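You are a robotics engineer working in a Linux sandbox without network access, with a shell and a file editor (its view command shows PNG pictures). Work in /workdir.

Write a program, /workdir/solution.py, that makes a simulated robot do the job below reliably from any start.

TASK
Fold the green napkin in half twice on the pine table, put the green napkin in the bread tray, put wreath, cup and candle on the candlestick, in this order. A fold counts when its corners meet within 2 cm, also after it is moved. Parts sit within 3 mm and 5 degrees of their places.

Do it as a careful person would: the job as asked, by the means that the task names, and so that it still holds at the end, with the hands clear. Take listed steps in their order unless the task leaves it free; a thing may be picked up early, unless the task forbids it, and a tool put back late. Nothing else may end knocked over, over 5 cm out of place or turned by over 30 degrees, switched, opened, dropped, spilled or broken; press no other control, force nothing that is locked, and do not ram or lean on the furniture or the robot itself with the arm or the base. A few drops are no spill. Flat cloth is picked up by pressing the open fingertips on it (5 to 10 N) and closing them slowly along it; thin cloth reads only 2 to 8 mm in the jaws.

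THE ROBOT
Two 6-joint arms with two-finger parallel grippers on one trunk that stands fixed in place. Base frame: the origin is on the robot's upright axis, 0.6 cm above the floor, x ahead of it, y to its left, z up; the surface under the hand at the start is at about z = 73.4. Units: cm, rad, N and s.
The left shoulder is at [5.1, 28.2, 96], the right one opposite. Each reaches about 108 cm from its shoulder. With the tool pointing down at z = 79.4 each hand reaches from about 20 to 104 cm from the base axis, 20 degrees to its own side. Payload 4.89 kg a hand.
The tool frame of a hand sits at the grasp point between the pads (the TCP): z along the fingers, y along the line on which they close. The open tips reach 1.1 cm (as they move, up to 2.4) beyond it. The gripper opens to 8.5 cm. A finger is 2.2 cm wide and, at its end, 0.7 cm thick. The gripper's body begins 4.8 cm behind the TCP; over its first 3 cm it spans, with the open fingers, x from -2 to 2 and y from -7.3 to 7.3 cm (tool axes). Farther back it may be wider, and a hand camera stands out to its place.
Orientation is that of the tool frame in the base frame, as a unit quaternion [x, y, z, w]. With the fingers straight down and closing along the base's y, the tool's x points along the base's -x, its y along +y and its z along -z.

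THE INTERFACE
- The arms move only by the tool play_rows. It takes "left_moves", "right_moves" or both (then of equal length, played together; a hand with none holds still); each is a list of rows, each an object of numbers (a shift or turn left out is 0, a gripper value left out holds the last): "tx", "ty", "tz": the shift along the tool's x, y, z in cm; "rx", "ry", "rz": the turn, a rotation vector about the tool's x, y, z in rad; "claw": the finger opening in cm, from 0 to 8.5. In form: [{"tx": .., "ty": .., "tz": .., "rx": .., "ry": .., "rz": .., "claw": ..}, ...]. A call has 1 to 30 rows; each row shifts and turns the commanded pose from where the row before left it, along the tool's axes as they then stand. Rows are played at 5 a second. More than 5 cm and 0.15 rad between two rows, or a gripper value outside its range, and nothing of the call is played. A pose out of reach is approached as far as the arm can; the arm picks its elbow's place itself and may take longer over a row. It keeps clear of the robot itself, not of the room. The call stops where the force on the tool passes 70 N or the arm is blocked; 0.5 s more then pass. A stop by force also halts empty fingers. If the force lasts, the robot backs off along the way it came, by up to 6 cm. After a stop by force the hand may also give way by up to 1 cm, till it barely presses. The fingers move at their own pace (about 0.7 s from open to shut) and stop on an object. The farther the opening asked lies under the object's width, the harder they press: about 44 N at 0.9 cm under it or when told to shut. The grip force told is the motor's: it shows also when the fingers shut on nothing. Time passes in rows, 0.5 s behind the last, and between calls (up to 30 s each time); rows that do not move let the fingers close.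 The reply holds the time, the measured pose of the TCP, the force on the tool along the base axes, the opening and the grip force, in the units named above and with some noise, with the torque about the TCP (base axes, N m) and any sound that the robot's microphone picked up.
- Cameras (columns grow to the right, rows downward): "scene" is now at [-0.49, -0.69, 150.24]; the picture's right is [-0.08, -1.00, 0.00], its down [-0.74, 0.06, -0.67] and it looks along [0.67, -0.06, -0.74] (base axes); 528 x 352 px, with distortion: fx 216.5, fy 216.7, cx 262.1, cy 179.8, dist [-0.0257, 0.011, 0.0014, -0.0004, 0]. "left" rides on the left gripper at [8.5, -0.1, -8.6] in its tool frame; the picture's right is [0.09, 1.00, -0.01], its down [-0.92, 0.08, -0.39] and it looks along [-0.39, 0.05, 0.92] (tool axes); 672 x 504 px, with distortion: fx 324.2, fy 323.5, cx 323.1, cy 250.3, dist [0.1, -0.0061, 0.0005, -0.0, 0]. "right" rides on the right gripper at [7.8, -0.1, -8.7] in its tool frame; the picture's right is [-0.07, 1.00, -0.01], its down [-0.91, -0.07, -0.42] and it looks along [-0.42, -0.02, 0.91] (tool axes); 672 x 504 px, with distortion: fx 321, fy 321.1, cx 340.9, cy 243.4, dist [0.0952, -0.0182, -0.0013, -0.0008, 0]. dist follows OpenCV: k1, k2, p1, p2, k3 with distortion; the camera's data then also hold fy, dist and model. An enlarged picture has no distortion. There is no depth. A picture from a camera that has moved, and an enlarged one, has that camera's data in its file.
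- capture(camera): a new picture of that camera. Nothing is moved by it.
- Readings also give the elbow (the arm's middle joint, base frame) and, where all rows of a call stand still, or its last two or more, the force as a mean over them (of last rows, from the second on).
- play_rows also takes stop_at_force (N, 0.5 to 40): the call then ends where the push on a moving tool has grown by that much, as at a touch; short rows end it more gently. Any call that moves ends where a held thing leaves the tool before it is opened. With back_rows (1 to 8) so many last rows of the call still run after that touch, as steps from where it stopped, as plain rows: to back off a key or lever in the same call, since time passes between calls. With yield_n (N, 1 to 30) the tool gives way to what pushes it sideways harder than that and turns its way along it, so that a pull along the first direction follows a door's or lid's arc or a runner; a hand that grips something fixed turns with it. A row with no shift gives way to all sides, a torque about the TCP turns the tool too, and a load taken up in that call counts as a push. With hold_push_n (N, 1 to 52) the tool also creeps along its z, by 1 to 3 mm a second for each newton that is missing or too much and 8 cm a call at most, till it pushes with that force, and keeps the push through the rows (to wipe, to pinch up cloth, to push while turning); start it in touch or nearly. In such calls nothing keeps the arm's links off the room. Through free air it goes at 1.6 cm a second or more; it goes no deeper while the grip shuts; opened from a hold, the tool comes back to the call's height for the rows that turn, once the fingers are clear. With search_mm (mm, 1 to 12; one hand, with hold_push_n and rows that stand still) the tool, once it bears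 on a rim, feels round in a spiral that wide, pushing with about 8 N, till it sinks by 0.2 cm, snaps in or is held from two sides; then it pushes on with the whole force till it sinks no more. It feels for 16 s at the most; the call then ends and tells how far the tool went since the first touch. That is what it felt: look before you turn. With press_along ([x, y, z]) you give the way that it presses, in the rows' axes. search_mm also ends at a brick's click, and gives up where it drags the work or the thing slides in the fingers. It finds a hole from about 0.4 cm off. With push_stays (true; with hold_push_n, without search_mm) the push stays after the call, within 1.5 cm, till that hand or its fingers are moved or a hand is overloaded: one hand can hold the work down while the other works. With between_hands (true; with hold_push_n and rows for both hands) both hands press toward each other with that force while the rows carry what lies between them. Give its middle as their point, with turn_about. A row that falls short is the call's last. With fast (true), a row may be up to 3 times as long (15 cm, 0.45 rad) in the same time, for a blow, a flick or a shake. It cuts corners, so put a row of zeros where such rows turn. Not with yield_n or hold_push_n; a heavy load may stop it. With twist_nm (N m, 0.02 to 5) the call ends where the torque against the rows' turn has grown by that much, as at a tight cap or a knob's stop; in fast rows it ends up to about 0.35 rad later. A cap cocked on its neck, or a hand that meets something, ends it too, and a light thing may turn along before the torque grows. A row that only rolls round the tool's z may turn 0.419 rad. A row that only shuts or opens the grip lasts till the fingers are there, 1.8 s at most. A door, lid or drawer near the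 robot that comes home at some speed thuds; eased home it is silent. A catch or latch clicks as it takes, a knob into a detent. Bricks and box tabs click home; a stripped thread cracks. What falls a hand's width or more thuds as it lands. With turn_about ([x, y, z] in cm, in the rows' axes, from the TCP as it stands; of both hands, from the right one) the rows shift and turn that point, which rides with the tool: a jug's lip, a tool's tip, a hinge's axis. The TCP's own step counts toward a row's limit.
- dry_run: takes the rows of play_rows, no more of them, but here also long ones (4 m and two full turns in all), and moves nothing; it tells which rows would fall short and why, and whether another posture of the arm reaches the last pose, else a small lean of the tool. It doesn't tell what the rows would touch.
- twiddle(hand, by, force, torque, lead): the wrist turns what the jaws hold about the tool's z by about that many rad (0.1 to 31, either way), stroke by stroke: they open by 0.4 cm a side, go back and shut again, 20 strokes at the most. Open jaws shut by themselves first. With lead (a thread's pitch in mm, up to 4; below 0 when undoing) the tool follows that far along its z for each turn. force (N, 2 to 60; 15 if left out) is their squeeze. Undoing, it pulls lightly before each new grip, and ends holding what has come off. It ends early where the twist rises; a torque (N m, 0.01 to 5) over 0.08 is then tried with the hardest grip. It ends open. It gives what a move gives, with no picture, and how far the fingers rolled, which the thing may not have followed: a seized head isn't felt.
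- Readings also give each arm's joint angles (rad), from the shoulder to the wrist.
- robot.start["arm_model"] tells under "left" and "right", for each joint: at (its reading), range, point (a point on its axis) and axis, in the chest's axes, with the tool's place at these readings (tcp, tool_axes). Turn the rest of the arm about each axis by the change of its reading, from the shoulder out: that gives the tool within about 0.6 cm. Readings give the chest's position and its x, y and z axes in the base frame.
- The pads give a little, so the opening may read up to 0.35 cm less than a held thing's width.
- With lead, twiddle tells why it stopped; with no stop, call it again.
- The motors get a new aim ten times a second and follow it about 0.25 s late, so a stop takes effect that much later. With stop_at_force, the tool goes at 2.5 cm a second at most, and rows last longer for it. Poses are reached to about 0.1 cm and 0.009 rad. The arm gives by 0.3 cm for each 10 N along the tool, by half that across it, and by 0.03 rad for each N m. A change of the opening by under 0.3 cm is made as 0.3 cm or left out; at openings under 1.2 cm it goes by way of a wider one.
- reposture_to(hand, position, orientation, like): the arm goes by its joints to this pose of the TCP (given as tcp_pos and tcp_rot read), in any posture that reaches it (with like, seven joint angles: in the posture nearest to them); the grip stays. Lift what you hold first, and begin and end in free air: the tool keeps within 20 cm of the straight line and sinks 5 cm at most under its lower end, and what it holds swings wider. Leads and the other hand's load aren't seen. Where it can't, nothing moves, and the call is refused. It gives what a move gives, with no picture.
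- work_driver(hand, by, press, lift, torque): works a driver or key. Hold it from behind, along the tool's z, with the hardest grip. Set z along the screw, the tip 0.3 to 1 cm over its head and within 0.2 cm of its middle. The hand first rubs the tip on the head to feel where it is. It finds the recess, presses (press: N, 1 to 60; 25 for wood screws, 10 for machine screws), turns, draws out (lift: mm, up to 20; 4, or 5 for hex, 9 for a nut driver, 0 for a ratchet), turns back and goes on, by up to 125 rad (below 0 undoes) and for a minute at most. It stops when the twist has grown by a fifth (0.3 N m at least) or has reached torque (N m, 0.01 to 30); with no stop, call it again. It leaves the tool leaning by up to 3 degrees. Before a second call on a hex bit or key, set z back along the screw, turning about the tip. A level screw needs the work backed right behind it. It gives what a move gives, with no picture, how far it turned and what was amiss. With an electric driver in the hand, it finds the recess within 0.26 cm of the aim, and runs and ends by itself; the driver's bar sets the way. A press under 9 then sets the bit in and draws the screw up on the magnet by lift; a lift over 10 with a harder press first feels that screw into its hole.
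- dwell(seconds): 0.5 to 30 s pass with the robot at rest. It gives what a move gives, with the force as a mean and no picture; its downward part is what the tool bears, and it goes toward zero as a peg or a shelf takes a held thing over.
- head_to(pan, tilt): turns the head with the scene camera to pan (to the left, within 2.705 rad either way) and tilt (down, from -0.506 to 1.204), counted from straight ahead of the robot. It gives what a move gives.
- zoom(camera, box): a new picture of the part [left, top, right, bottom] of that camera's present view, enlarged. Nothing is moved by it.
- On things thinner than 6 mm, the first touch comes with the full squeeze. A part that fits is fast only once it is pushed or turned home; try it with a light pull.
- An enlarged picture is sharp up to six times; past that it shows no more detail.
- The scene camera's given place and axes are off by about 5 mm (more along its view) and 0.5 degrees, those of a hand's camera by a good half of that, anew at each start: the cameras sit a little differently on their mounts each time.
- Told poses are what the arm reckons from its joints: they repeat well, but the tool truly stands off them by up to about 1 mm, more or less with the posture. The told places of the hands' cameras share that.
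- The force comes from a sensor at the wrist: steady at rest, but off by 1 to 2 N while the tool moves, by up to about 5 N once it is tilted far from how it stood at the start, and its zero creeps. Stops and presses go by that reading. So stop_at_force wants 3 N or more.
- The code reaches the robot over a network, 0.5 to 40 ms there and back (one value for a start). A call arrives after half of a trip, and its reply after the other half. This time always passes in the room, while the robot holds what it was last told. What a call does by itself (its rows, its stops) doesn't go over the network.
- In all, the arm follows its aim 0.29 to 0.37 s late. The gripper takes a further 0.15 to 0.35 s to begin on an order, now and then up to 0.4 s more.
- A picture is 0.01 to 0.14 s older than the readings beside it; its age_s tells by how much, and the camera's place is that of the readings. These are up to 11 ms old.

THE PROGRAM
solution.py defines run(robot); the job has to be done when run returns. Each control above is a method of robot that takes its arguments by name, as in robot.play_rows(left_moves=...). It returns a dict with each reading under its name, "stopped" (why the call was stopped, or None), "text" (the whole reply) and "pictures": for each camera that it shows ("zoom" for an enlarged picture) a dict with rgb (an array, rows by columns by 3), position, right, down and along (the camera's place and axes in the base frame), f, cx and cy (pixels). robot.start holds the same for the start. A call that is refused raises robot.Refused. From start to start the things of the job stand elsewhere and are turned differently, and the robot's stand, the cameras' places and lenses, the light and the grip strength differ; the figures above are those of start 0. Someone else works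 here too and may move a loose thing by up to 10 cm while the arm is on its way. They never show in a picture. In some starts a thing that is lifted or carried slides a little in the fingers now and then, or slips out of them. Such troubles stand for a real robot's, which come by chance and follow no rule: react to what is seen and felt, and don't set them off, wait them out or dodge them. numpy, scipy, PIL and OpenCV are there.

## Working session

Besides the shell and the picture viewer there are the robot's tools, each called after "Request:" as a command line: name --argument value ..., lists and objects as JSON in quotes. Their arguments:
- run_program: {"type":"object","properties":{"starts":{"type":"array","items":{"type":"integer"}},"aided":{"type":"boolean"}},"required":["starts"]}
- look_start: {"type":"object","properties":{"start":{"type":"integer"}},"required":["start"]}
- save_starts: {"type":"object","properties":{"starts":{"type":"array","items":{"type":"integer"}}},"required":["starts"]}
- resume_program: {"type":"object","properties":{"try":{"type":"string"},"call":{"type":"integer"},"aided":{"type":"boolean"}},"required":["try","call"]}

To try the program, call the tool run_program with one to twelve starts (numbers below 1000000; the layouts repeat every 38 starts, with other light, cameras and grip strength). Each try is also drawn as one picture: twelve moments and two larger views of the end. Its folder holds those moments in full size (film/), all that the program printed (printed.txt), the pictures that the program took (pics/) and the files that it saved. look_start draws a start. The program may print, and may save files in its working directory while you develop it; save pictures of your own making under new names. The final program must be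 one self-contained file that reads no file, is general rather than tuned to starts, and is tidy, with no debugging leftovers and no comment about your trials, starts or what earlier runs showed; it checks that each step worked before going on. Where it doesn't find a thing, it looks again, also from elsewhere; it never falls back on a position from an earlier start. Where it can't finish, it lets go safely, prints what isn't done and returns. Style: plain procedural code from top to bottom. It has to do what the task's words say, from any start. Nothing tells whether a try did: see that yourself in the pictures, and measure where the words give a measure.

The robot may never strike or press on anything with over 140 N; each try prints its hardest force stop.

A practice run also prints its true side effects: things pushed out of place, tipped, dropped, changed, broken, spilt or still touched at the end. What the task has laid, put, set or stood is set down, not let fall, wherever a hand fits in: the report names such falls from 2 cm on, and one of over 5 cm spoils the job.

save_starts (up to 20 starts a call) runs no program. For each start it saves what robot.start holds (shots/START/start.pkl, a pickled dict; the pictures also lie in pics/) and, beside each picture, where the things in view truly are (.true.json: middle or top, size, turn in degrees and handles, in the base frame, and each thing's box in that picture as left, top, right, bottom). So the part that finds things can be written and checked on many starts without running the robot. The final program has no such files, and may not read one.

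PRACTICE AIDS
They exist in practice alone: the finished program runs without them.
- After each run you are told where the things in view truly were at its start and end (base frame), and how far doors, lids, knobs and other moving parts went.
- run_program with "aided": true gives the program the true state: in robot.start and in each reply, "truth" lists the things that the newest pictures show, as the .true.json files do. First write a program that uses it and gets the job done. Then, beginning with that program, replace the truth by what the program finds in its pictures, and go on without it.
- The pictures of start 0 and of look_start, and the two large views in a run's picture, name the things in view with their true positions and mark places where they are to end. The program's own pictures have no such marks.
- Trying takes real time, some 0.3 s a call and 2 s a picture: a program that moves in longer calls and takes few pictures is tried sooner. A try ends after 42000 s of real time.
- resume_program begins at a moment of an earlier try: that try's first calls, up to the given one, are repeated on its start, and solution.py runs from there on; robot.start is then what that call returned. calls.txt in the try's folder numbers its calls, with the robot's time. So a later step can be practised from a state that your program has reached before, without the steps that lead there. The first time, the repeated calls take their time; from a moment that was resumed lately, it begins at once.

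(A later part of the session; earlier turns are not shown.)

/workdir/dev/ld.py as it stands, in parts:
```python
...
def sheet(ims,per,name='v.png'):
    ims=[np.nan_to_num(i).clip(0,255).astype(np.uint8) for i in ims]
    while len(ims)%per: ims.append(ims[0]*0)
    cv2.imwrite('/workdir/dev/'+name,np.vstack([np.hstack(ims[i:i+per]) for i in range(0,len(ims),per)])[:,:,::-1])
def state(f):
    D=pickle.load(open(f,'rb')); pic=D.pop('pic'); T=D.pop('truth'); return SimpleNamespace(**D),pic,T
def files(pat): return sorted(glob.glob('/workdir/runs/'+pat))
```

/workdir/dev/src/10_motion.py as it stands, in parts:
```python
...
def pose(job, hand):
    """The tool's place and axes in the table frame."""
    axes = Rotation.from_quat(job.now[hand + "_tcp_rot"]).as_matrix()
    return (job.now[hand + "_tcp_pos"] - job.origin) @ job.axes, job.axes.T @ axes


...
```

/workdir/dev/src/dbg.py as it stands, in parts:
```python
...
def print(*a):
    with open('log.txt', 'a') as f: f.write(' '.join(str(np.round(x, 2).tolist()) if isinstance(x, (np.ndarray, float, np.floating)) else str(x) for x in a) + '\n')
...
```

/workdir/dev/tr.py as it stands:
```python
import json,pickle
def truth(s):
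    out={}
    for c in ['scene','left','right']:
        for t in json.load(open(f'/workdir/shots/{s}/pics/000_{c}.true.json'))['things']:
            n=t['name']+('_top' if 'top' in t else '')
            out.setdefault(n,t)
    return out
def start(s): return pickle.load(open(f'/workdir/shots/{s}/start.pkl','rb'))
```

```bash
cd /workdir/dev; grep -h ENDED ../runs/037_start90000*/log.txt | cut -c1-130;  grep -h pull0 ../runs/037_start90000*/log.txt | cut -c1-20; python3 - <<'E'
exec(open('ld.py').read())
for f in files('03[79]_start1[14]/0*free_napkin_left*')+files('037_start90000*/0*free_napkin_left*'):
    job,pic,T=state(f); p,a=pose(job,'left'); print(f[14:34],p+2.46*a[:,2],job.now['left_wrist_force'],(np.array(T['green napkin']['own_corners'][2])-job.origin)@job.axes)
E
python3 - <<'E'
exec(open('/workdir/dev/ld.py').read())
sheet([cv2.resize(state(f)[1]['rgb'][200:420,150:430],None,fx=1.75,fy=1.75)*1.5 for f in files('039_start1[14]/0*free_napkin_left*')+files('039_start87/0*free_napkin_left*')+files('039_start90/0*free_napkin_left*')],4)
E
```

```text
  t 51.0 ENDED stopped in row 1 (left hand): the force on the tool passed its limit at 117 N (t [] ['fold_first', 'free_napkin', '
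  t 48.3 ENDED stopped in row 6 (left hand): the force on the tool passed its limit at 70 N (th [] ['run', 'fold_first', 'free_nap
t 49.9   pull0 8.0,1
t 52.8   pull0 3.3,2
037_start11/019_free [ 43.61 -27.78   1.75] [-1.9, 3.3, 18.6] [ 44.84 -29.13   0.58]
037_start11/020_free [ 43.62 -27.94   0.12] [-0.1, -2.2, 16.3] [ 45.07 -30.35   0.58]
037_start14/019_free [ 17.95 -13.08   0.18] [-5.1, 2.4, 19.9] [ 45.12 -13.07   0.1 ]
037_start14/020_free [ 17.95 -13.26   0.14] [-2.8, -2.5, 19.3] [ 42.38 -16.62   0.1 ]
039_start11/019_free [ 43.09 -27.81   1.74] [-1.5, 2.6, 18.0] [ 44.85 -29.13   0.57]
039_start11/020_free [ 42.98 -27.83   0.14] [-1.1, -0.1, 15.0] [ 44.11 -29.79   0.67]
039_start14/019_free [ 17.39 -13.2    0.23] [-1.3, 1.4, 18.2] [ 45.23 -12.87   0.11]
039_start14/020_free [ 17.4  -13.38   0.14] [-1.2, -2.1, 16.6] [ 44.85 -14.08   0.11]
037_start900003/019_ [ 43.31 -27.8    1.71] [-6.1, 6.7, 34.4] [ 44.96 -29.13   0.6 ]
037_start900003/020_ [ 43.24 -27.76   0.22] [0.9, 1.1, 1.3] [ 44.75 -31.03   0.7 ]
037_start900006/019_ [ 17.73 -13.16   1.47] [-9.8, 7.8, 36.0] [ 45.22 -12.87   0.02]
037_start900006/020_ [ 17.85 -13.19   0.07] [-5.2, 3.3, 31.2] [ 43.88 -15.89   0.02]
```

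View /workdir/dev/v.png

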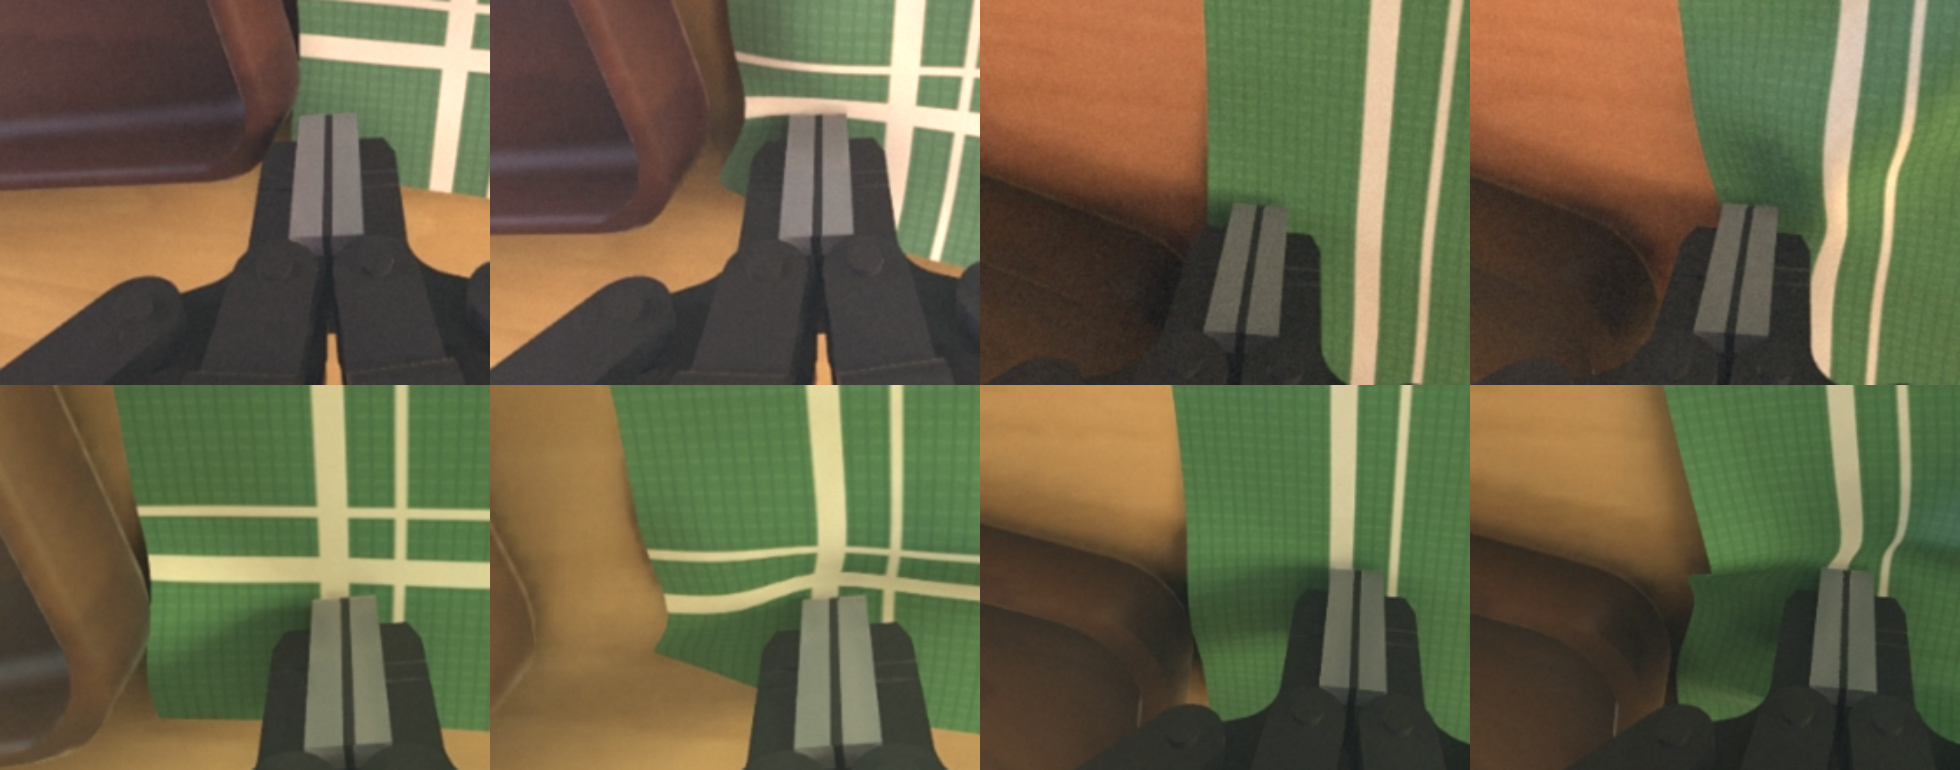

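```bash
cd /workdir/dev; ls; wc -l src/*; cat mk.sh; cat p4.py; cat src/00_head.py src/10_motion.py
```

```text
all.txt
c1.py
e1.py
e10.py
e11.py
e12.py
e13.py
e14.py
e15.py
e16.py
e17.py
e18.py
e19.py
e2.py
e20.py
e21.py
e22.py
e23.py
e24.py
e25.py
e26.py
e27.py
e3.py
e4.py
e5.py
e6.py
e7.py
e8.py
e9.py
ed.py
fs.py
geo.py
ld.py
lib0.py
lib1.py
logs.sh
m0.png
m12.png
m24.png
m3.py
m36.png
mk.sh
mont.py
mont2.py
p1.py
p2.py
p3.py
p4.py
ps.py
ps2.py
src
t14.py
t15.py
t16.py
t17.py
t18.py
t19.py
t20.py
t21.py
t22.py
t23.py
t24.py
t_c.py
t_cal.py
t_col.py
t_col2.py
t_det.py
t_e.py
t_k.py
t_w.py
t_x.py
tr.py
v.png
   41 src/00_head.py
  162 src/10_motion.py
   97 src/20_pictures.py
  146 src/25_things.py
  158 src/30_survey.py
  390 src/40_cloth.py
  338 src/60_parts.py
   31 src/90_run.py
   51 src/dbg.py
 1414 total
cd /workdir/dev/src; cat [0-9]*.py dbg.py $1 > /workdir/solution.py; python3 -m pyflakes /workdir/solution.py 2>/dev/null || python3 -m py_compile /workdir/solution.py

def variant(job):
    c = TRUTH['green napkin']['centre'][:2] if job.robot.aided else [0, 0]
    LAY=[[70.9, -5.0], [61.0, -8.6], [56.6, -6.2], [63.4, -2.4], [62.1, -0.1], [53.4, 5.3], [60.6, -7.3], [69.4, 1.2], [60.2, -3.7], [59.6, 4.9], [63.7, 0.3], [57.2, -4.5], [64.5, 8.7], [77.2, 5.5], [64.3, 5.0], [65.1, -1.2], [69.9, -9.0], [62.5, -3.6], [64.2, -1.8], [71.9, -10.3], [58.7, 8.0], [53.4, 6.7], [69.6, -4.9], [69.9, -6.3], [59.3, 2.8], [60.9, 0.0], [72.8, 15.9], [61.3, -5.6], [66.6, 4.6], [73.0, -4.9], [50.6, 8.1], [62.3, -12.4], [58.7, -5.6], [58.6, -10.3], [71.6, 2.3], [68.0, -6.0], [69.2, 2.9], [63.1, -9.3]]
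    n = int(np.argmin(np.linalg.norm(np.array(LAY) - c, axis=1)))
    if job.robot.aided:
        s = {240.3: 0, 216.7: 0, 242.5: 1, 287.1: 1, 265.5: 2, 284.3: 3, 245.8: 2, 235.6: 3}.get(round(float(job.now['pictures']['scene']['f']), 1), 0)
        V.update(steps=2, free=1, pin=10, inset=1.2, yaw=0, claw=0, n=10, by=[0, -0.15, 0], lean=-0.25, twist=0)
        V.update([dict(pin=18), dict(twist=0.06), dict(lift=1), dict(inset=4, lean=-0.1, by=[0, -0.08, 0], twist=0.1, pin=6)][s])
    print('variant', n, V1, V2)
"""Folds the napkin twice, lays it in the tray, and puts wreath, cup and candle on the candlestick.

Lengths are in cm and angles in rad. Places are given in the table frame: its origin lies on the
near edge of the table top, x points across the table away from the robot, y to the left, z up.
"""
from types import SimpleNamespace

import cv2
import numpy as np
from scipy import ndimage
from scipy.optimize import least_squares
from scipy.signal import fftconvolve
from scipy.spatial.transform import Rotation

HANDS = ("left", "right")
CAMERAS = ("scene", *HANDS)
SIDE = {"left": 1, "right": -1}
UP = np.array([0.0, 0.0, 1.0])
DOWN = np.diag([-1.0, 1.0, -1.0])   # tool axes with the fingers straight down
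CLEAR = 16.0                        # height at which a hand passes over everything on the table
PITCH = 0.25                        # spacing of the points on a map of the table
SLANT = 0.67                        # lean that puts a hand's camera straight above its fingertips

# Nominal shapes. A round thing is known by a circle (radius, height) and by its colour in a band of radii;
# all its circular edges lie in the range of rims. A seat's height is a share of the candlestick's.
STICK = SimpleNamespace(name="candlestick", radius=4.8, height=0.3, colour="brass", band=(0.0, 4.6), rims=(4.4, 5.2))
WREATH = SimpleNamespace(name="wreath", radius=2.2, height=1.5, colour="leaf", band=(2.2, 4.0), rims=(1.85, 2.8),
                         width=5.2, grip=1.15, seat=0.10)
CUP = SimpleNamespace(name="cup", radius=2.65, height=1.5, colour="grey", band=(1.2, 2.7), rims=(2.2, 2.95),
                      width=5.4, grip=0.95, seat=0.74)
SOCKET_RIMS = (0.95, 1.45)
CANDLE_WIDTH = 2.1
NAPKIN_WIDTH = 40.0
NAPKIN_COLOUR = np.array([0.735, 1.0, 0.64])

# Where to look from: a hand at this offset from the middle of the work area, or the scene camera (None).
CLOTH_VIEWS = [None, (0, 10), (0, -10)]
TRAY_VIEWS = [None, (0, -30), (-10, -20), (5, -15)]
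PART_VIEWS = [(0, 29), None, (-12, 20), (12, 20), (0, 0), (0, -25)]


# ---------------------------------------------------------------- geometry

def turn_x(angle):
    return Rotation.from_rotvec([angle, 0, 0]).as_matrix()


def turn_y(angle):
    return Rotation.from_rotvec([0, angle, 0]).as_matrix()


def turn_z(angle):
    return Rotation.from_rotvec([0, 0, angle]).as_matrix()


def along(angle):
    """The level unit vector with this heading."""
    return np.stack([np.cos(angle), np.sin(angle), 0 * angle], axis=-1)


def heading_of(vector):
    return float(np.arctan2(vector[1], vector[0]))


def wrap(angle, period=2 * np.pi):
    return (angle + period / 2) % period - period / 2


def at_height(point, z):
    return np.array([point[0], point[1], z], float)


def lean_and_yaw(axes):
    """Tool axes as a lean from straight down (two numbers) and a yaw."""
    pivot = np.cross(UP, -axes[:, 2])
    sine = np.linalg.norm(pivot)
    lean = pivot / max(sine, 1e-9) * np.arctan2(sine, -axes[2, 2])
    level = Rotation.from_rotvec(-lean).as_matrix() @ axes @ DOWN
    return np.array([lean[0], lean[1], heading_of(level[:, 0])])


def between(start, end, share):
    """A pose on the way between two others. The yaw never passes the wrist's stop."""
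    a, b = lean_and_yaw(start[1]), lean_and_yaw(end[1])
    lean_x, lean_y, yaw = a + share * (b - a)
    axes = Rotation.from_rotvec([lean_x, lean_y, 0]).as_matrix() @ turn_z(yaw) @ DOWN
    return start[0] + share * (end[0] - start[0]), axes


def tip_reach(opening):
    return float(np.interp(opening, [0, 2, 4, 6, 8.5], [2.46, 2.47, 2.31, 1.95, 1.15]))


def tips_at(point, axes, opening=0.0):
    """The tool pose that has the middle between the fingertips at this point."""
    return np.asarray(point, float) - axes[:, 2] * tip_reach(opening), axes


# ---------------------------------------------------------------- moving

def pose(job, hand):
    """The tool's place and axes in the table frame."""
    axes = Rotation.from_quat(job.now[hand + "_tcp_rot"]).as_matrix()
    return (job.now[hand + "_tcp_pos"] - job.origin) @ job.axes, job.axes.T @ axes


def gap(job, hand):
    return job.now[hand + "_finger_gap"]


def rows_through(start, poses, claws):
    rows = []
    for goal, claw in zip(poses, claws):
        shift = (goal[0] - start[0]) @ start[1]
        turn = Rotation.from_matrix(start[1].T @ goal[1]).as_rotvec()
        row = dict(zip(("tx", "ty", "tz", "rx", "ry", "rz"), map(float, [*shift, *turn])))
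        if claw is not None:
            row["claw"] = float(claw)
        rows.append(row)
        start = goal
    return rows


def play(job, rows, **options):
    """Plays rows for one or both hands. Returns why they ended early, or None."""
    for first in range(0, len(next(iter(rows.values()))), 30):
        moves = {hand + "_moves": some[first:first + 30] for hand, some in rows.items()}
        job.now = job.robot.play_rows(**moves, **options)
        if job.now["stopped"]:
            return job.now["stopped"]
        if "out of reach" in job.now["text"]:
            return "out of reach"
    return None


def follow(job, paths, claws=None, **options):
    """Takes each hand through its list of poses, one row for each."""
    rows = {}
    for hand, poses in paths.items():
        openings = claws if isinstance(claws, list) else [claws] * len(poses)
        rows[hand] = rows_through(pose(job, hand), poses, openings)
    return play(job, rows, **options)


def move(job, goals, step=4.5, claw=None, **options):
    """Takes each hand straight to its goal pose."""
    count = 1
    for hand, goal in goals.items():
        way = [between(pose(job, hand), goal, k / 8) for k in range(9)]
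        turn = 8 * max(Rotation.from_matrix(a[1].T @ b[1]).magnitude() for a, b in zip(way, way[1:]))
        length = np.linalg.norm(way[-1][0] - way[0][0])
        count = max(count, int(np.ceil(length / step)), int(np.ceil(turn / 0.14)))
    paths = {hand: [between(pose(job, hand), goal, (k + 1) / count) for k in range(count)]
             for hand, goal in goals.items()}
    return follow(job, paths, claw, **options)


def shift(job, hands, by, **options):
    return move(job, {hand: (pose(job, hand)[0] + by, pose(job, hand)[1]) for hand in hands}, **options)


def in_reach(job, paths):
    """Whether the hands could go through these poses from where they are."""
    moves = {}
    for hand, poses in paths.items():
        way = [pose(job, hand)]
        for goal in poses:
            way += [between(way[-1], goal, share) for share in (1 / 3, 2 / 3, 1)]
        moves[hand + "_moves"] = rows_through(way[0], way[1:], [None] * len(way))
    return "fall short" not in job.robot.dry_run(**moves)["text"]


def clear_of_stick(job, poses):
    """Whether a hand in these poses keeps off the candlestick. Balls stand for fingers, body and camera."""
    balls = np.array([[0, 0, 0, 3], [0, 4, -5, 3], [0, -4, -5, 3], [0, 0, -10, 4.5], [0, 0, -17, 5.5], [8.7, 0, -9.7, 2.6]])
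    for place, axes in poses:
        centres = place + balls[:, :3] @ axes.T - job.socket
        centres[:, 2] = np.maximum(centres[:, 2], 0)
        if np.any(np.linalg.norm(centres, axis=1) < balls[:, 3] + 2.8):
            return False
    return True


def set_claw(job, hand, opening):
    return play(job, {hand: [{"claw": opening}, {}, {}]})


def rise(job, hands, **options):
    low = [hand for hand in hands if pose(job, hand)[0][2] < CLEAR - 1]
    if low:
        move(job, {hand: (at_height(pose(job, hand)[0], CLEAR), pose(job, hand)[1]) for hand in low}, **options)


def park(job, hands=HANDS):
    """Raises the hands out of the scene camera's view of the table."""
    rise(job, hands)
    goals = {}
    for hand in hands:
        place = at_height((np.array([52.0, 27.0 * SIDE[hand], 0]) - job.origin) @ job.axes, 45)
        if np.linalg.norm(place - pose(job, hand)[0]) > 3:
            goals[hand] = place, turn_z(np.clip(lean_and_yaw(pose(job, hand)[1])[2], -2.2, 2.2)) @ DOWN
    if goals:
        move(job, goals)
```

```bash
cd /workdir/dev; cat src/40_cloth.py
```

```text
# ---------------------------------------------------------------- sliding the napkin

def free_napkin(job):
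    """Where the tray touches the napkin, the hem may be caught in it. Then holds the hem down and eases the tray off."""
    tray = search(job, "tray", TRAY_VIEWS, find_tray)
    hem = np.linspace(*job.napkin[1:3], 81)[3:-3]
    print("  tray gap", outside(hem, tray).min(), hem[outside(hem, tray).argmin()])  #DBG
    if outside(hem, tray).min() > 0.3:
        return
    contact = at_height(hem[outside(hem, tray).argmin()], 0.8)
    axes, centre = turn_z(tray_heading(tray)), at_height(tray.mean(axis=0), 1.1)
    wall = np.sign((contact - centre) @ axes[:, 0]) * (side_lengths(tray)[0] / 2 - 1)
    grips = {"left": tips_at(contact + [0, V["inset"], 0], turn_x(V["lean"]) @ turn_z(V["yaw"]) @ DOWN, V["claw"]),
             "right": tips_at(centre + axes @ [wall, -3, 0], axes @ turn_z(np.pi / 2) @ DOWN)}
    if V.get("lift"):
        g = {"right": tips_at(centre + axes @ [wall * 0.6, abs(wall), 0], axes @ DOWN)}
        hover(job, g); move(job, g, step=1.2); set_claw(job, "right", 0)
        for k in range(5):
            shift(job, g, 1.3 * UP + [0, -0.15, 0], step=0.3)
            napkin_truth(job, "  pull", job.now["right_wrist_force"]); look(job, "scene", circle(contact, 15))
        for k in range(2):
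            play(job, {"right": [{"tz": -1}, {"tz": 1}] * 15})
            napkin_truth(job, "  pull", job.now["right_wrist_force"]); look(job, "scene", circle(contact, 15))
        shift(job, g, -6.5 * UP + [0, -0.7, 0], step=0.3); set_claw(job, "right", 4)
        return
    if not in_reach(job, {hand: [grip] for hand, grip in grips.items()}):
        print("  ENDED no reach")  #DBG
        return
    hover(job, grips)
    set_claw(job, "left", V["claw"])
    unloaded = job.now["right_wrist_force"][1]
    move(job, grips, step=1.2)
    play(job, {"left": [{}] * 4}, hold_push_n=V["pin"], push_stays=True, press_along=(-UP @ grips["left"][1]).tolist())
    set_claw(job, "right", 0)
    napkin_truth(job, "  pull0", job.now["left_wrist_force"], job.now["right_wrist_force"]); look(job, "left")  #DBG
    for _ in range(V["n"]):
        place, turn = V.setdefault("p0", pose(job, "right"))
        follow(job, {"right": [(moved(place, contact, V["twist"] * np.sin(k * np.pi / 5), 0) + np.array(V["by"]) * (_ + k / 60), turn_z(V["twist"] * np.sin(k * np.pi / 5)) @ turn) for k in range(1, 61)]})
        napkin_truth(job, "  pull", job.now["left_wrist_force"], job.now["right_wrist_force"])  #DBG
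    look(job, "left")
    if V["by"][2]:
        shift(job, ["right"], np.array([0, -1.5, 0]), step=0.4)
        shift(job, ["right"], -V["n"] * V["by"][2] * UP, step=0.4)
    set_claw(job, "right", 4)
    shift(job, HANDS, 3 * UP, step=1)


def look_round(job):
    """Notes where the candlestick stands, and maps how far each place is from the nearest thing beside the napkin."""
    job.socket = at_height(search(job, STICK.name, [None, *PART_VIEWS], find_round_thing, STICK), 2 * STICK.radius)
    park(job)
    points, _, masks = table_map(job, look_at_table(job), 0.8)
    free = masks["bare"] | (outside(points, job.napkin) < 1) & ~masks["dark"] | (points[..., 0] < 1)
    taken = ndimage.binary_opening(~free, iterations=2)
    job.room = (ndimage.distance_transform_edt(~taken) - ndimage.distance_transform_edt(taken)) * PITCH


def plan_slide(job, turn, forward):
    """Shifts for the steps of a turn about the napkin's middle that keep it off the things round it."""
    centre = job.napkin.mean(axis=0)
    count = int(np.ceil(max(abs(turn) / 0.057, abs(forward) / 0.9, 4)))
    hem = np.vstack([np.linspace(*side, 20) for side in sides(job.napkin)])
    detours, steps = grid(np.zeros(3), 10, 0.5), grid(np.zeros(3), 1, 0.5)
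    effort = 0.5 * (steps ** 2).sum(axis=2)
    costs = [1e6 * np.any(detours, axis=2)]
    for share in np.arange(1, count + 1) / count:
        points = moved(hem, centre, turn * share, [forward * share, 0, 0]) + detours[:, :, None]
        room = read_map(job, job.room, points).min(axis=2)
        crowding = np.maximum(2.5 - room, 0) ** 2 + np.maximum(-3 - points[..., 0].min(axis=2), 0) ** 2
        costs.append(ndimage.grey_erosion(costs[-1], structure=-effort, mode="nearest") + crowding)
    aside = 0.02 * (centre[1] + detours[..., 1]) ** 2   # both hands reach best straight ahead
    way = [detours.reshape(-1, 3)[np.argmin(costs[-1] + aside + 1e6 * np.abs(detours[..., 0]))]]
    for cost in costs[-2::-1]:
        step = detours - way[0]
        total = cost + 0.5 * (step ** 2).sum(axis=2) + 1e6 * (np.abs(step).max(axis=2) > 1)
        way.insert(0, detours.reshape(-1, 3)[np.argmin(total)])
    way = np.array(way)
    way[1:-1] = (way[:-2] + way[1:-1] + way[2:]) / 3
    print("  plan", turn, forward, way[count // 3, :2], way[-1, :2], costs[-1][20].min())  #DBG
    return [(turn * k / count, detour + [forward * k / count, 0, 0]) for k, detour in enumerate(way)]


def near_hem(corners):
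    """The middle of the side that is to go over the table's edge, and the heading from there into the cloth."""
    return (corners[0] + corners[1]) / 2, heading_of(corners[3] - corners[0])


def near_corner(corners):
    """The corner that is to go over the table's edge, and the heading from there into the cloth."""
    return corners[0], heading_of(sum((corners[k] - corners[0]) / np.linalg.norm(corners[k] - corners[0]) for k in (1, 3)))


def hover(job, presses):
    """Brings the half-open hands over the places where they are to press."""
    rise(job, presses)
    for z in (CLEAR - 2, 7):
        move(job, {hand: (place + z * UP, axes) for hand, (place, axes) in presses.items()}, claw=6)


def slide(job, presses, turn, forward):
    """Presses the fingertips lightly on the napkin, and turns and shifts it on the table."""
    centre, way = job.napkin.mean(axis=0), plan_slide(job, turn, forward)
    move(job, presses, step=1.2, claw=6)
    paths = {hand: [(moved(pose(job, hand)[0], centre, angle, by), turn_z(angle) @ pose(job, hand)[1]) for angle, by in way]
             for hand in presses}
    follow(job, paths, hold_push_n=4.5)
    shift(job, presses, 7 * UP, step=3)
    job.napkin = moved(job.napkin, centre, *way[-1])


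def slide_to_edge(job, leading_part, overhang, spots):
    """Slides the napkin till a part of it sticks out over the table's edge.

    A hand's spot on the cloth is a place (x, y) and a yaw, counted from that part.
    """
    slides = 0
    for _ in range(10):
        find_napkin(job)
        napkin_truth(job, "~slide", job.napkin[:, :2].round(1), job.dbg)  #DBG
        anchor, heading = leading_part(job.napkin)
        front = job.napkin[job.napkin[:, 0] < anchor[0] + 5, 0]
        if np.abs(front + overhang).max() < 0.3 + 0.15 * slides and abs(heading) < 0.1:
            napkin_truth(job, "at edge", slides)  #DBG
            return
        presses = {hand: tips_at(at_height(anchor, 0.3) + turn_z(heading) @ [x, y, 0], turn_z(heading + yaw) @ DOWN, 6)
                   for hand, (x, y, yaw) in spots.items()}
        if any(np.linalg.norm(pose(job, hand)[0] - presses[hand][0] - 7 * UP) > 2 for hand in presses):
            hover(job, presses)
        else:
            ahead = moved(anchor, job.napkin.mean(axis=0), -heading, 0)[0]
            slide(job, presses, -heading, -ahead - overhang - 0.2)
            slides += 1
    raise RuntimeError("the napkin could not be brought to the table's edge")


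# ---------------------------------------------------------------- folding

def jaws_at(hand, point, tilt, skew=0.0, opening=0.0, heading=0.0):
    """The tool pose that has the jaws across a hem, with the near fingertip at a point (the far one if opening < 0).

    Tilt leans the fingers along the heading; skew leans them outward, which lifts the camera at the outer side.
    """
    frame = turn_z(heading) @ turn_y(-tilt)
    axes = frame @ turn_x(SIDE[hand] * skew) @ turn_z(-SIDE[hand] * np.pi / 2) @ DOWN
    return tips_at(point + frame @ [opening / 2, 0, 0.9 * abs(np.sin(skew))], axes, abs(opening))


def scoop(job, grips, overhang):
    """Brings one finger of each hand up under the cloth that sticks out over the edge, and shuts the other on it."""
    def at(x, z, opening):
        return {hand: jaws_at(hand, np.array([x, grip.y, z]), 0.65, grip.skew, opening) for hand, grip in grips.items()}

    move(job, at(-overhang - 1.4, 6, 8), claw=8)
    move(job, at(-overhang - 1.4, -overhang - 0.7, 8), step=2.5)
    move(job, at(-0.6, -overhang - 0.7, 8), step=1)
    move(job, at(-0.6, 0.5, 8), step=0.7)
    openings = [7, 6, 5, 4, 3, 2, 0, 0, 0, 0]
    follow(job, {hand: [at(0.2 - 0.1 * opening, 0.5, opening)[hand] for opening in openings] for hand in grips}, openings)


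def holds_cloth(job, hands):
    return all(0.05 < gap(job, hand) < 1 for hand in hands)


def on_hem(left_end, right_end, inset):
    """The point of a hem that lies this far from its left end, or from its right end if the inset is negative."""
    return (left_end if inset > 0 else right_end) + inset * along(heading_of(right_end - left_end))


def choose_grip(job, hand, inset, least_skew):
    """Where a hand takes the near hem, and leans that keep the whole fold in reach and clear of the candlestick."""
    x, y, _ = on_hem(*job.napkin[:2], inset)
    leans = [(skew, tilt) for skew in least_skew + np.arange(0, 0.75, 0.1) for tilt in np.arange(-0.7, 0.05, 0.1)]
    for skew, tilt in sorted(leans, key=sum):
        way = [(-3.6, 6, 0.65, 8), (-3.6, -2.9, 0.65, 8), (0, 16, 0.3, 0), (22, 7, tilt, 0), (26, 1, tilt, 0),
               (30, 1, tilt, 0), (34.5, 2, tilt, 0), (33.5, 8, tilt / 2, 0)]
        poses = [jaws_at(hand, np.array([ahead, y, z]), lean, skew, opening) for ahead, z, lean, opening in way]
        if clear_of_stick(job, poses) and in_reach(job, {hand: poses}):
            print("  grip", hand, y, -x, skew, tilt)  #DBG
            return SimpleNamespace(y=y, depth=-x, inset=inset, skew=skew, tilt=tilt)
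    raise RuntimeError("the napkin's hem is out of the hands' reach")


def take_hem(job, insets, least_skew):
    """Takes the near hem with both hands."""
    rise(job, HANDS)
    move(job, {hand: jaws_at(hand, np.array([4, job.napkin[:2, 1].mean() + 18 * SIDE[hand], 13]), 0.3) for hand in HANDS})
    grips = {hand: choose_grip(job, hand, inset, least_skew) for hand, inset in zip(HANDS, insets)}
    scoop(job, grips, 2)
    napkin_truth(job, "~closed", gap(job, "left"), gap(job, "right"))  #DBG
    return grips


def hem_to(job, grips, x, z):
    move(job, {hand: jaws_at(hand, np.array([x, grip.y, z]), 0.3, grip.skew) for hand, grip in grips.items()}, step=1.5)


def lay_back(job, grips):
    """Lays the hem down again, lets go, and draws the whole napkin back onto the table."""
    hem_to(job, grips, max(job.napkin[0, 0] + 2, -7), 1)
    play(job, {hand: [{"claw": 3}, {}, {}] for hand in HANDS})
    shift(job, HANDS, np.array([-3, 0, 5]), step=1)
    for _ in range(3):
        park(job)
        find_napkin(job)
        napkin_truth(job, "drawn back", job.napkin[:, :2].round(1), job.dbg)  #DBG
        if job.napkin[:, 0].min() > 2:
            return
        presses = {"right": tips_at(at_height([0.1, 0.1, 0.4, 0.4] @ job.napkin, 0.3), DOWN, 6)}
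        hover(job, presses)
        slide(job, presses, -near_hem(job.napkin)[1], 4 - job.napkin[:, 0].min())


def over_hem(hand, grip, lower, x, z, tilt, opening=0.0):
    """The pose that holds the upper hem x past the far hem of the lower half, with a share of the grip's tilt."""
    point = on_hem(lower[3], lower[2], grip.inset - 0.15 * np.sign(grip.inset))
    point = at_height(point, z) + (x - grip.depth - 0.1) * along(near_hem(lower)[1])
    return jaws_at(hand, point, tilt * grip.tilt, grip.skew, -opening)


def carry_hem(job, grips, lower, way, claw=None):
    follow(job, {hand: [over_hem(hand, grip, lower, *point) for point in way] for hand, grip in grips.items()}, claw)


def hem_misses(job, grips, far_hem):
    """By how much each hand's camera sees the lower hem ahead of the upper one, which reaches into its fingers."""
    misses = []
    for hand, grip in grips.items():
        place, axes = pose(job, hand)
        ahead = hem_points(job, look(job, hand), *far_hem, 3.5) - place - tip_reach(0) * axes[:, 2]
        ahead = ahead[np.abs(ahead[:, 1]) < 8, 0]
        misses.append(np.median(ahead) - grip.depth if len(ahead) else 0.0)
        print("  hem ahead", hand, len(ahead), misses[-1])  #DBG
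    return np.array(misses)


def let_go_of_hem(job, grips, lower):
    """Draws the fingers out from between the layers and pats the corners flat."""
    stroke = [(3, 1.1), (3, 1.1), (3, 1.1), (3.5, 1.1), (4.2, 1.1), (5, 1.1), (6, 1.3), (7, 2.1), (7.5, 4)]
    carry_hem(job, grips, lower, [(3, 1.1, 1, 0.75)] + [(x, z, 1, 1.5) for x, z in stroke], 1.5)
    fold_truth(job)  #DBG
    for grip in grips.values():
        grip.inset -= np.sign(grip.inset)
    carry_hem(job, grips, lower, [(x, 4.5, 1) for x in (6.5, 5, 4, 3.5)], 0)
    move(job, {hand: over_hem(hand, grip, lower, 4.2, 0, 1) for hand, grip in grips.items()}, step=0.4, stop_at_force=4)
    print("  pat", [(pose(job, h)[0] + 2.46 * pose(job, h)[1][:, 2]).round(1).tolist() for h in HANDS], [round(job.now[h + "_wrist_force"][2]) for h in HANDS])  #DBG
    move(job, {hand: over_hem(hand, grip, lower, 4.2, 8, 0.5) for hand, grip in grips.items()}, step=2)


def lay_over(job, grips, aim):
    """Lays the held hem on the far one, landing it a given way past it, and lets go. False if a hand has lost it."""
    if not holds_cloth(job, HANDS):
        return False
    job.napkin = job.napkin - [9, 0, 0]   # lifting the hem draws the rest along
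    aim = V.get("aim", aim)  #DBG
    for attempt in range(3):
        for x, z in [(20, 14), (7, 17), (0, 16)] if attempt else [(0, 16)]:
            hem_to(job, grips, x, z)
        lower = track_outline(job, (job.napkin + job.napkin[[3, 2, 2, 3]]) / 2)
        napkin_truth(job, "~lifted", lower is not None and lower[2:, :2].round(1), job.dbg)  #DBG
        if V.pop("drop", 0): set_claw(job, "right", 3); play(job, {"right": [{"tz": -2}] * 2}); set_claw(job, "right", 0)  #DBG
        if lower is None or not holds_cloth(job, HANDS):
            return False
        bad = V.pop("bad", 0); aim += bad  #DBG
        arc = [(aim + 8.75 * (share + np.sin(share * np.pi / 2) - 2), 1.1 + 7.95 * (1 - share + np.cos(share * np.pi / 2)),
                min(1.5 * share, 1)) for share in np.arange(21) / 20]
        move(job, {hand: over_hem(hand, grip, lower, *arc[0]) for hand, grip in grips.items()}, step=1.5)
        carry_hem(job, grips, lower, arc[1:] + [(x, 1.1, 1) for x in np.linspace(aim, 3, 4)[1:]])
        napkin_truth(job, "~laid")  #DBG
        folded = lower + 3.5 * along(near_hem(lower)[1])   # the last stretch pulls the crease tight and the napkin along
        misses = hem_misses(job, grips, folded[2:])
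        if V.get("once"): break  #DBG
        if abs(misses.mean() - 0.2) < 1.4 and np.ptp(misses) < 2.5 and holds_cloth(job, HANDS):
            break
        aim -= bad  #DBG
        aim += 0.45 * misses.mean()
    let_go_of_hem(job, grips, lower)
    job.napkin = folded
    return True


def fold(job, spots, insets, least_skew, aim):
    """Folds the napkin in half, its first side onto the opposite one. Then its left side counts as the first."""
    half = side_lengths(job.napkin) / [1, 2, 1, 2]
    for _ in range(3):
        look_round(job)
        slide_to_edge(job, near_hem, 2, spots)
        grips = take_hem(job, insets, least_skew)
        if lay_over(job, grips, aim):
            break
        lay_back(job, grips)
    park(job)
    find_napkin(job)
    fold_truth(job, side_lengths(job.napkin) - half)  #DBG
    if np.any(side_lengths(job.napkin) - half > [2.2, 1.4, 2.2, 1.4]):
        raise RuntimeError("the napkin's corners do not meet")
    job.napkin = np.roll(job.napkin, 1, axis=0)


def fold_first(job):
    V.update(V1)  #DBG
    free_napkin(job)
    if V.get("free"): park(job); find_napkin(job); napkin_truth(job, "  smooth end"); return  #DBG
    fold(job, {"left": (6.5, 14, -1), "right": (6.5, -14, 1)}, insets=(2, -2), least_skew=0, aim=0.5)


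def fold_second(job):
    for far in (33, 30, 27, 24):
        if in_reach(job, {"right": [tips_at([far, job.napkin[:, 1].mean() + 4, 7], turn_z(2.07) @ DOWN)]}):
            break
    V.update(V2); print("  far", far)  #DBG
    fold(job, {"left": (7, 3, 0.5), "right": (far, 3, 2.07)}, insets=(2.5, 15.7), least_skew=-0.15, aim=-0.2)


# ---------------------------------------------------------------- the tray

def tray_has_moved(job, tray):
    """Whether bare table shows where the tray stood."""
    points, _, masks = table_map(job, look_at_table(job), 1.5)
    print("  bare in tray", (ndimage.binary_opening(masks["bare"], iterations=2) & (outside(points, tray) < -1.5)).sum() * PITCH ** 2)  #DBG
    return (ndimage.binary_opening(masks["bare"], iterations=2) & (outside(points, tray) < -1.5)).sum() * PITCH ** 2 > 25


def napkin_in_tray(job, tray):
    """Whether a square of cloth lies within the tray's rim."""
    cloth = find_patch(job, look_at_table(job), "cloth", NAPKIN_WIDTH / 2, NAPKIN_WIDTH / 2, 1.5)
    print("  in tray", cloth is not None and (outside(cloth, tray).round(1), side_lengths(cloth)[:2].round(1)))  #DBG
    return cloth is not None and outside(cloth, tray).max() < 0.5


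def tray_heading(tray):
    return wrap(heading_of(tray[1] - tray[0]), np.pi / 2)


def on_diagonal(tray, x, z):
    """A point over the tray's diagonal, which runs from its near left to its far right corner, and that heading."""
    heading = tray_heading(tray) - np.pi / 4
    return at_height(tray.mean(axis=0), z) + x * along(heading), heading


def over_tray(tray, x, z, tilt, opening=0.0):
    point, heading = on_diagonal(tray, x, z)
    return jaws_at("right", point, tilt, 0, opening, heading)


def lay_in_tray(job, tray):
    """Lets the hanging napkin down in the tray's far corner, draws it out along the diagonal and lets go."""
    for _ in range(4):
        move(job, {"right": over_tray(tray, 15, 30, 0.1)}, step=2.5)
        if not holds_cloth(job, ["right"]):
            return
        seen = find_tray(job, look_at_table(job))
        if seen is not None:
            tray = seen
        check(job, "tray", tray.mean(axis=0), seen is not None, side_lengths(tray)[:2])  #DBG
        for point in [(15, 30, 0.1), (15, 26, 0.1), (-6.5, 4.5, 0.7), (-9.8, 1.5, 0.7)]:
            move(job, {"right": over_tray(tray, *point)}, step=1.5)
        if not tray_has_moved(job, tray):
            break
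    napkin_truth(job, "~laid")  #DBG
    stroke = [(0, 1.5), (0, 1.5), (0.5, 1.5), (1.2, 1.5), (2, 1.7), (3, 2.3), (4, 3.5), (5, 6.5)]
    way = [(-9.8, 1.5, 0.7, 0.7)] + [(-9.8 - back, z, 0.7, 1.5) for back, z in stroke]
    follow(job, {"right": [over_tray(tray, *point) for point in way]}, 1.5)
    fold_truth(job)  #DBG
    corner, heading = on_diagonal(tray, -10.8, 7)
    move(job, {"right": tips_at(corner, turn_z(heading) @ DOWN)}, claw=0)
    shift(job, ["right"], -6.2 * UP, step=0.5, stop_at_force=4)   # pats the corners flat
    rise(job, ["right"])


def put_in_tray(job):
    """Carries the folded napkin by its four corners, so that they stay together."""
    for _ in range(4):
        tray = search(job, "tray", TRAY_VIEWS, find_tray)
        park(job)
        if napkin_in_tray(job, tray):
            look(job, "scene", tray); fold_truth(job); check(job, "napkin", tc(job, "tray") if fresh(job) else 0 * UP)  #DBG
            job.napkin = tray
            return
        look_round(job)
        slide_to_edge(job, near_corner, 3, {"right": (9.5, 0, np.pi / 2)})
        y = job.napkin[0, 1]
        scoop(job, {"right": SimpleNamespace(y=y, skew=0)}, 3)
        napkin_truth(job, "closed", gap(job, "right"))  #DBG
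        if holds_cloth(job, ["right"]):
            move(job, {"right": jaws_at("right", np.array([8, y, 30]), 0.2)}, step=2)
            lay_in_tray(job, tray)
    raise RuntimeError("the napkin does not lie in the tray")
```

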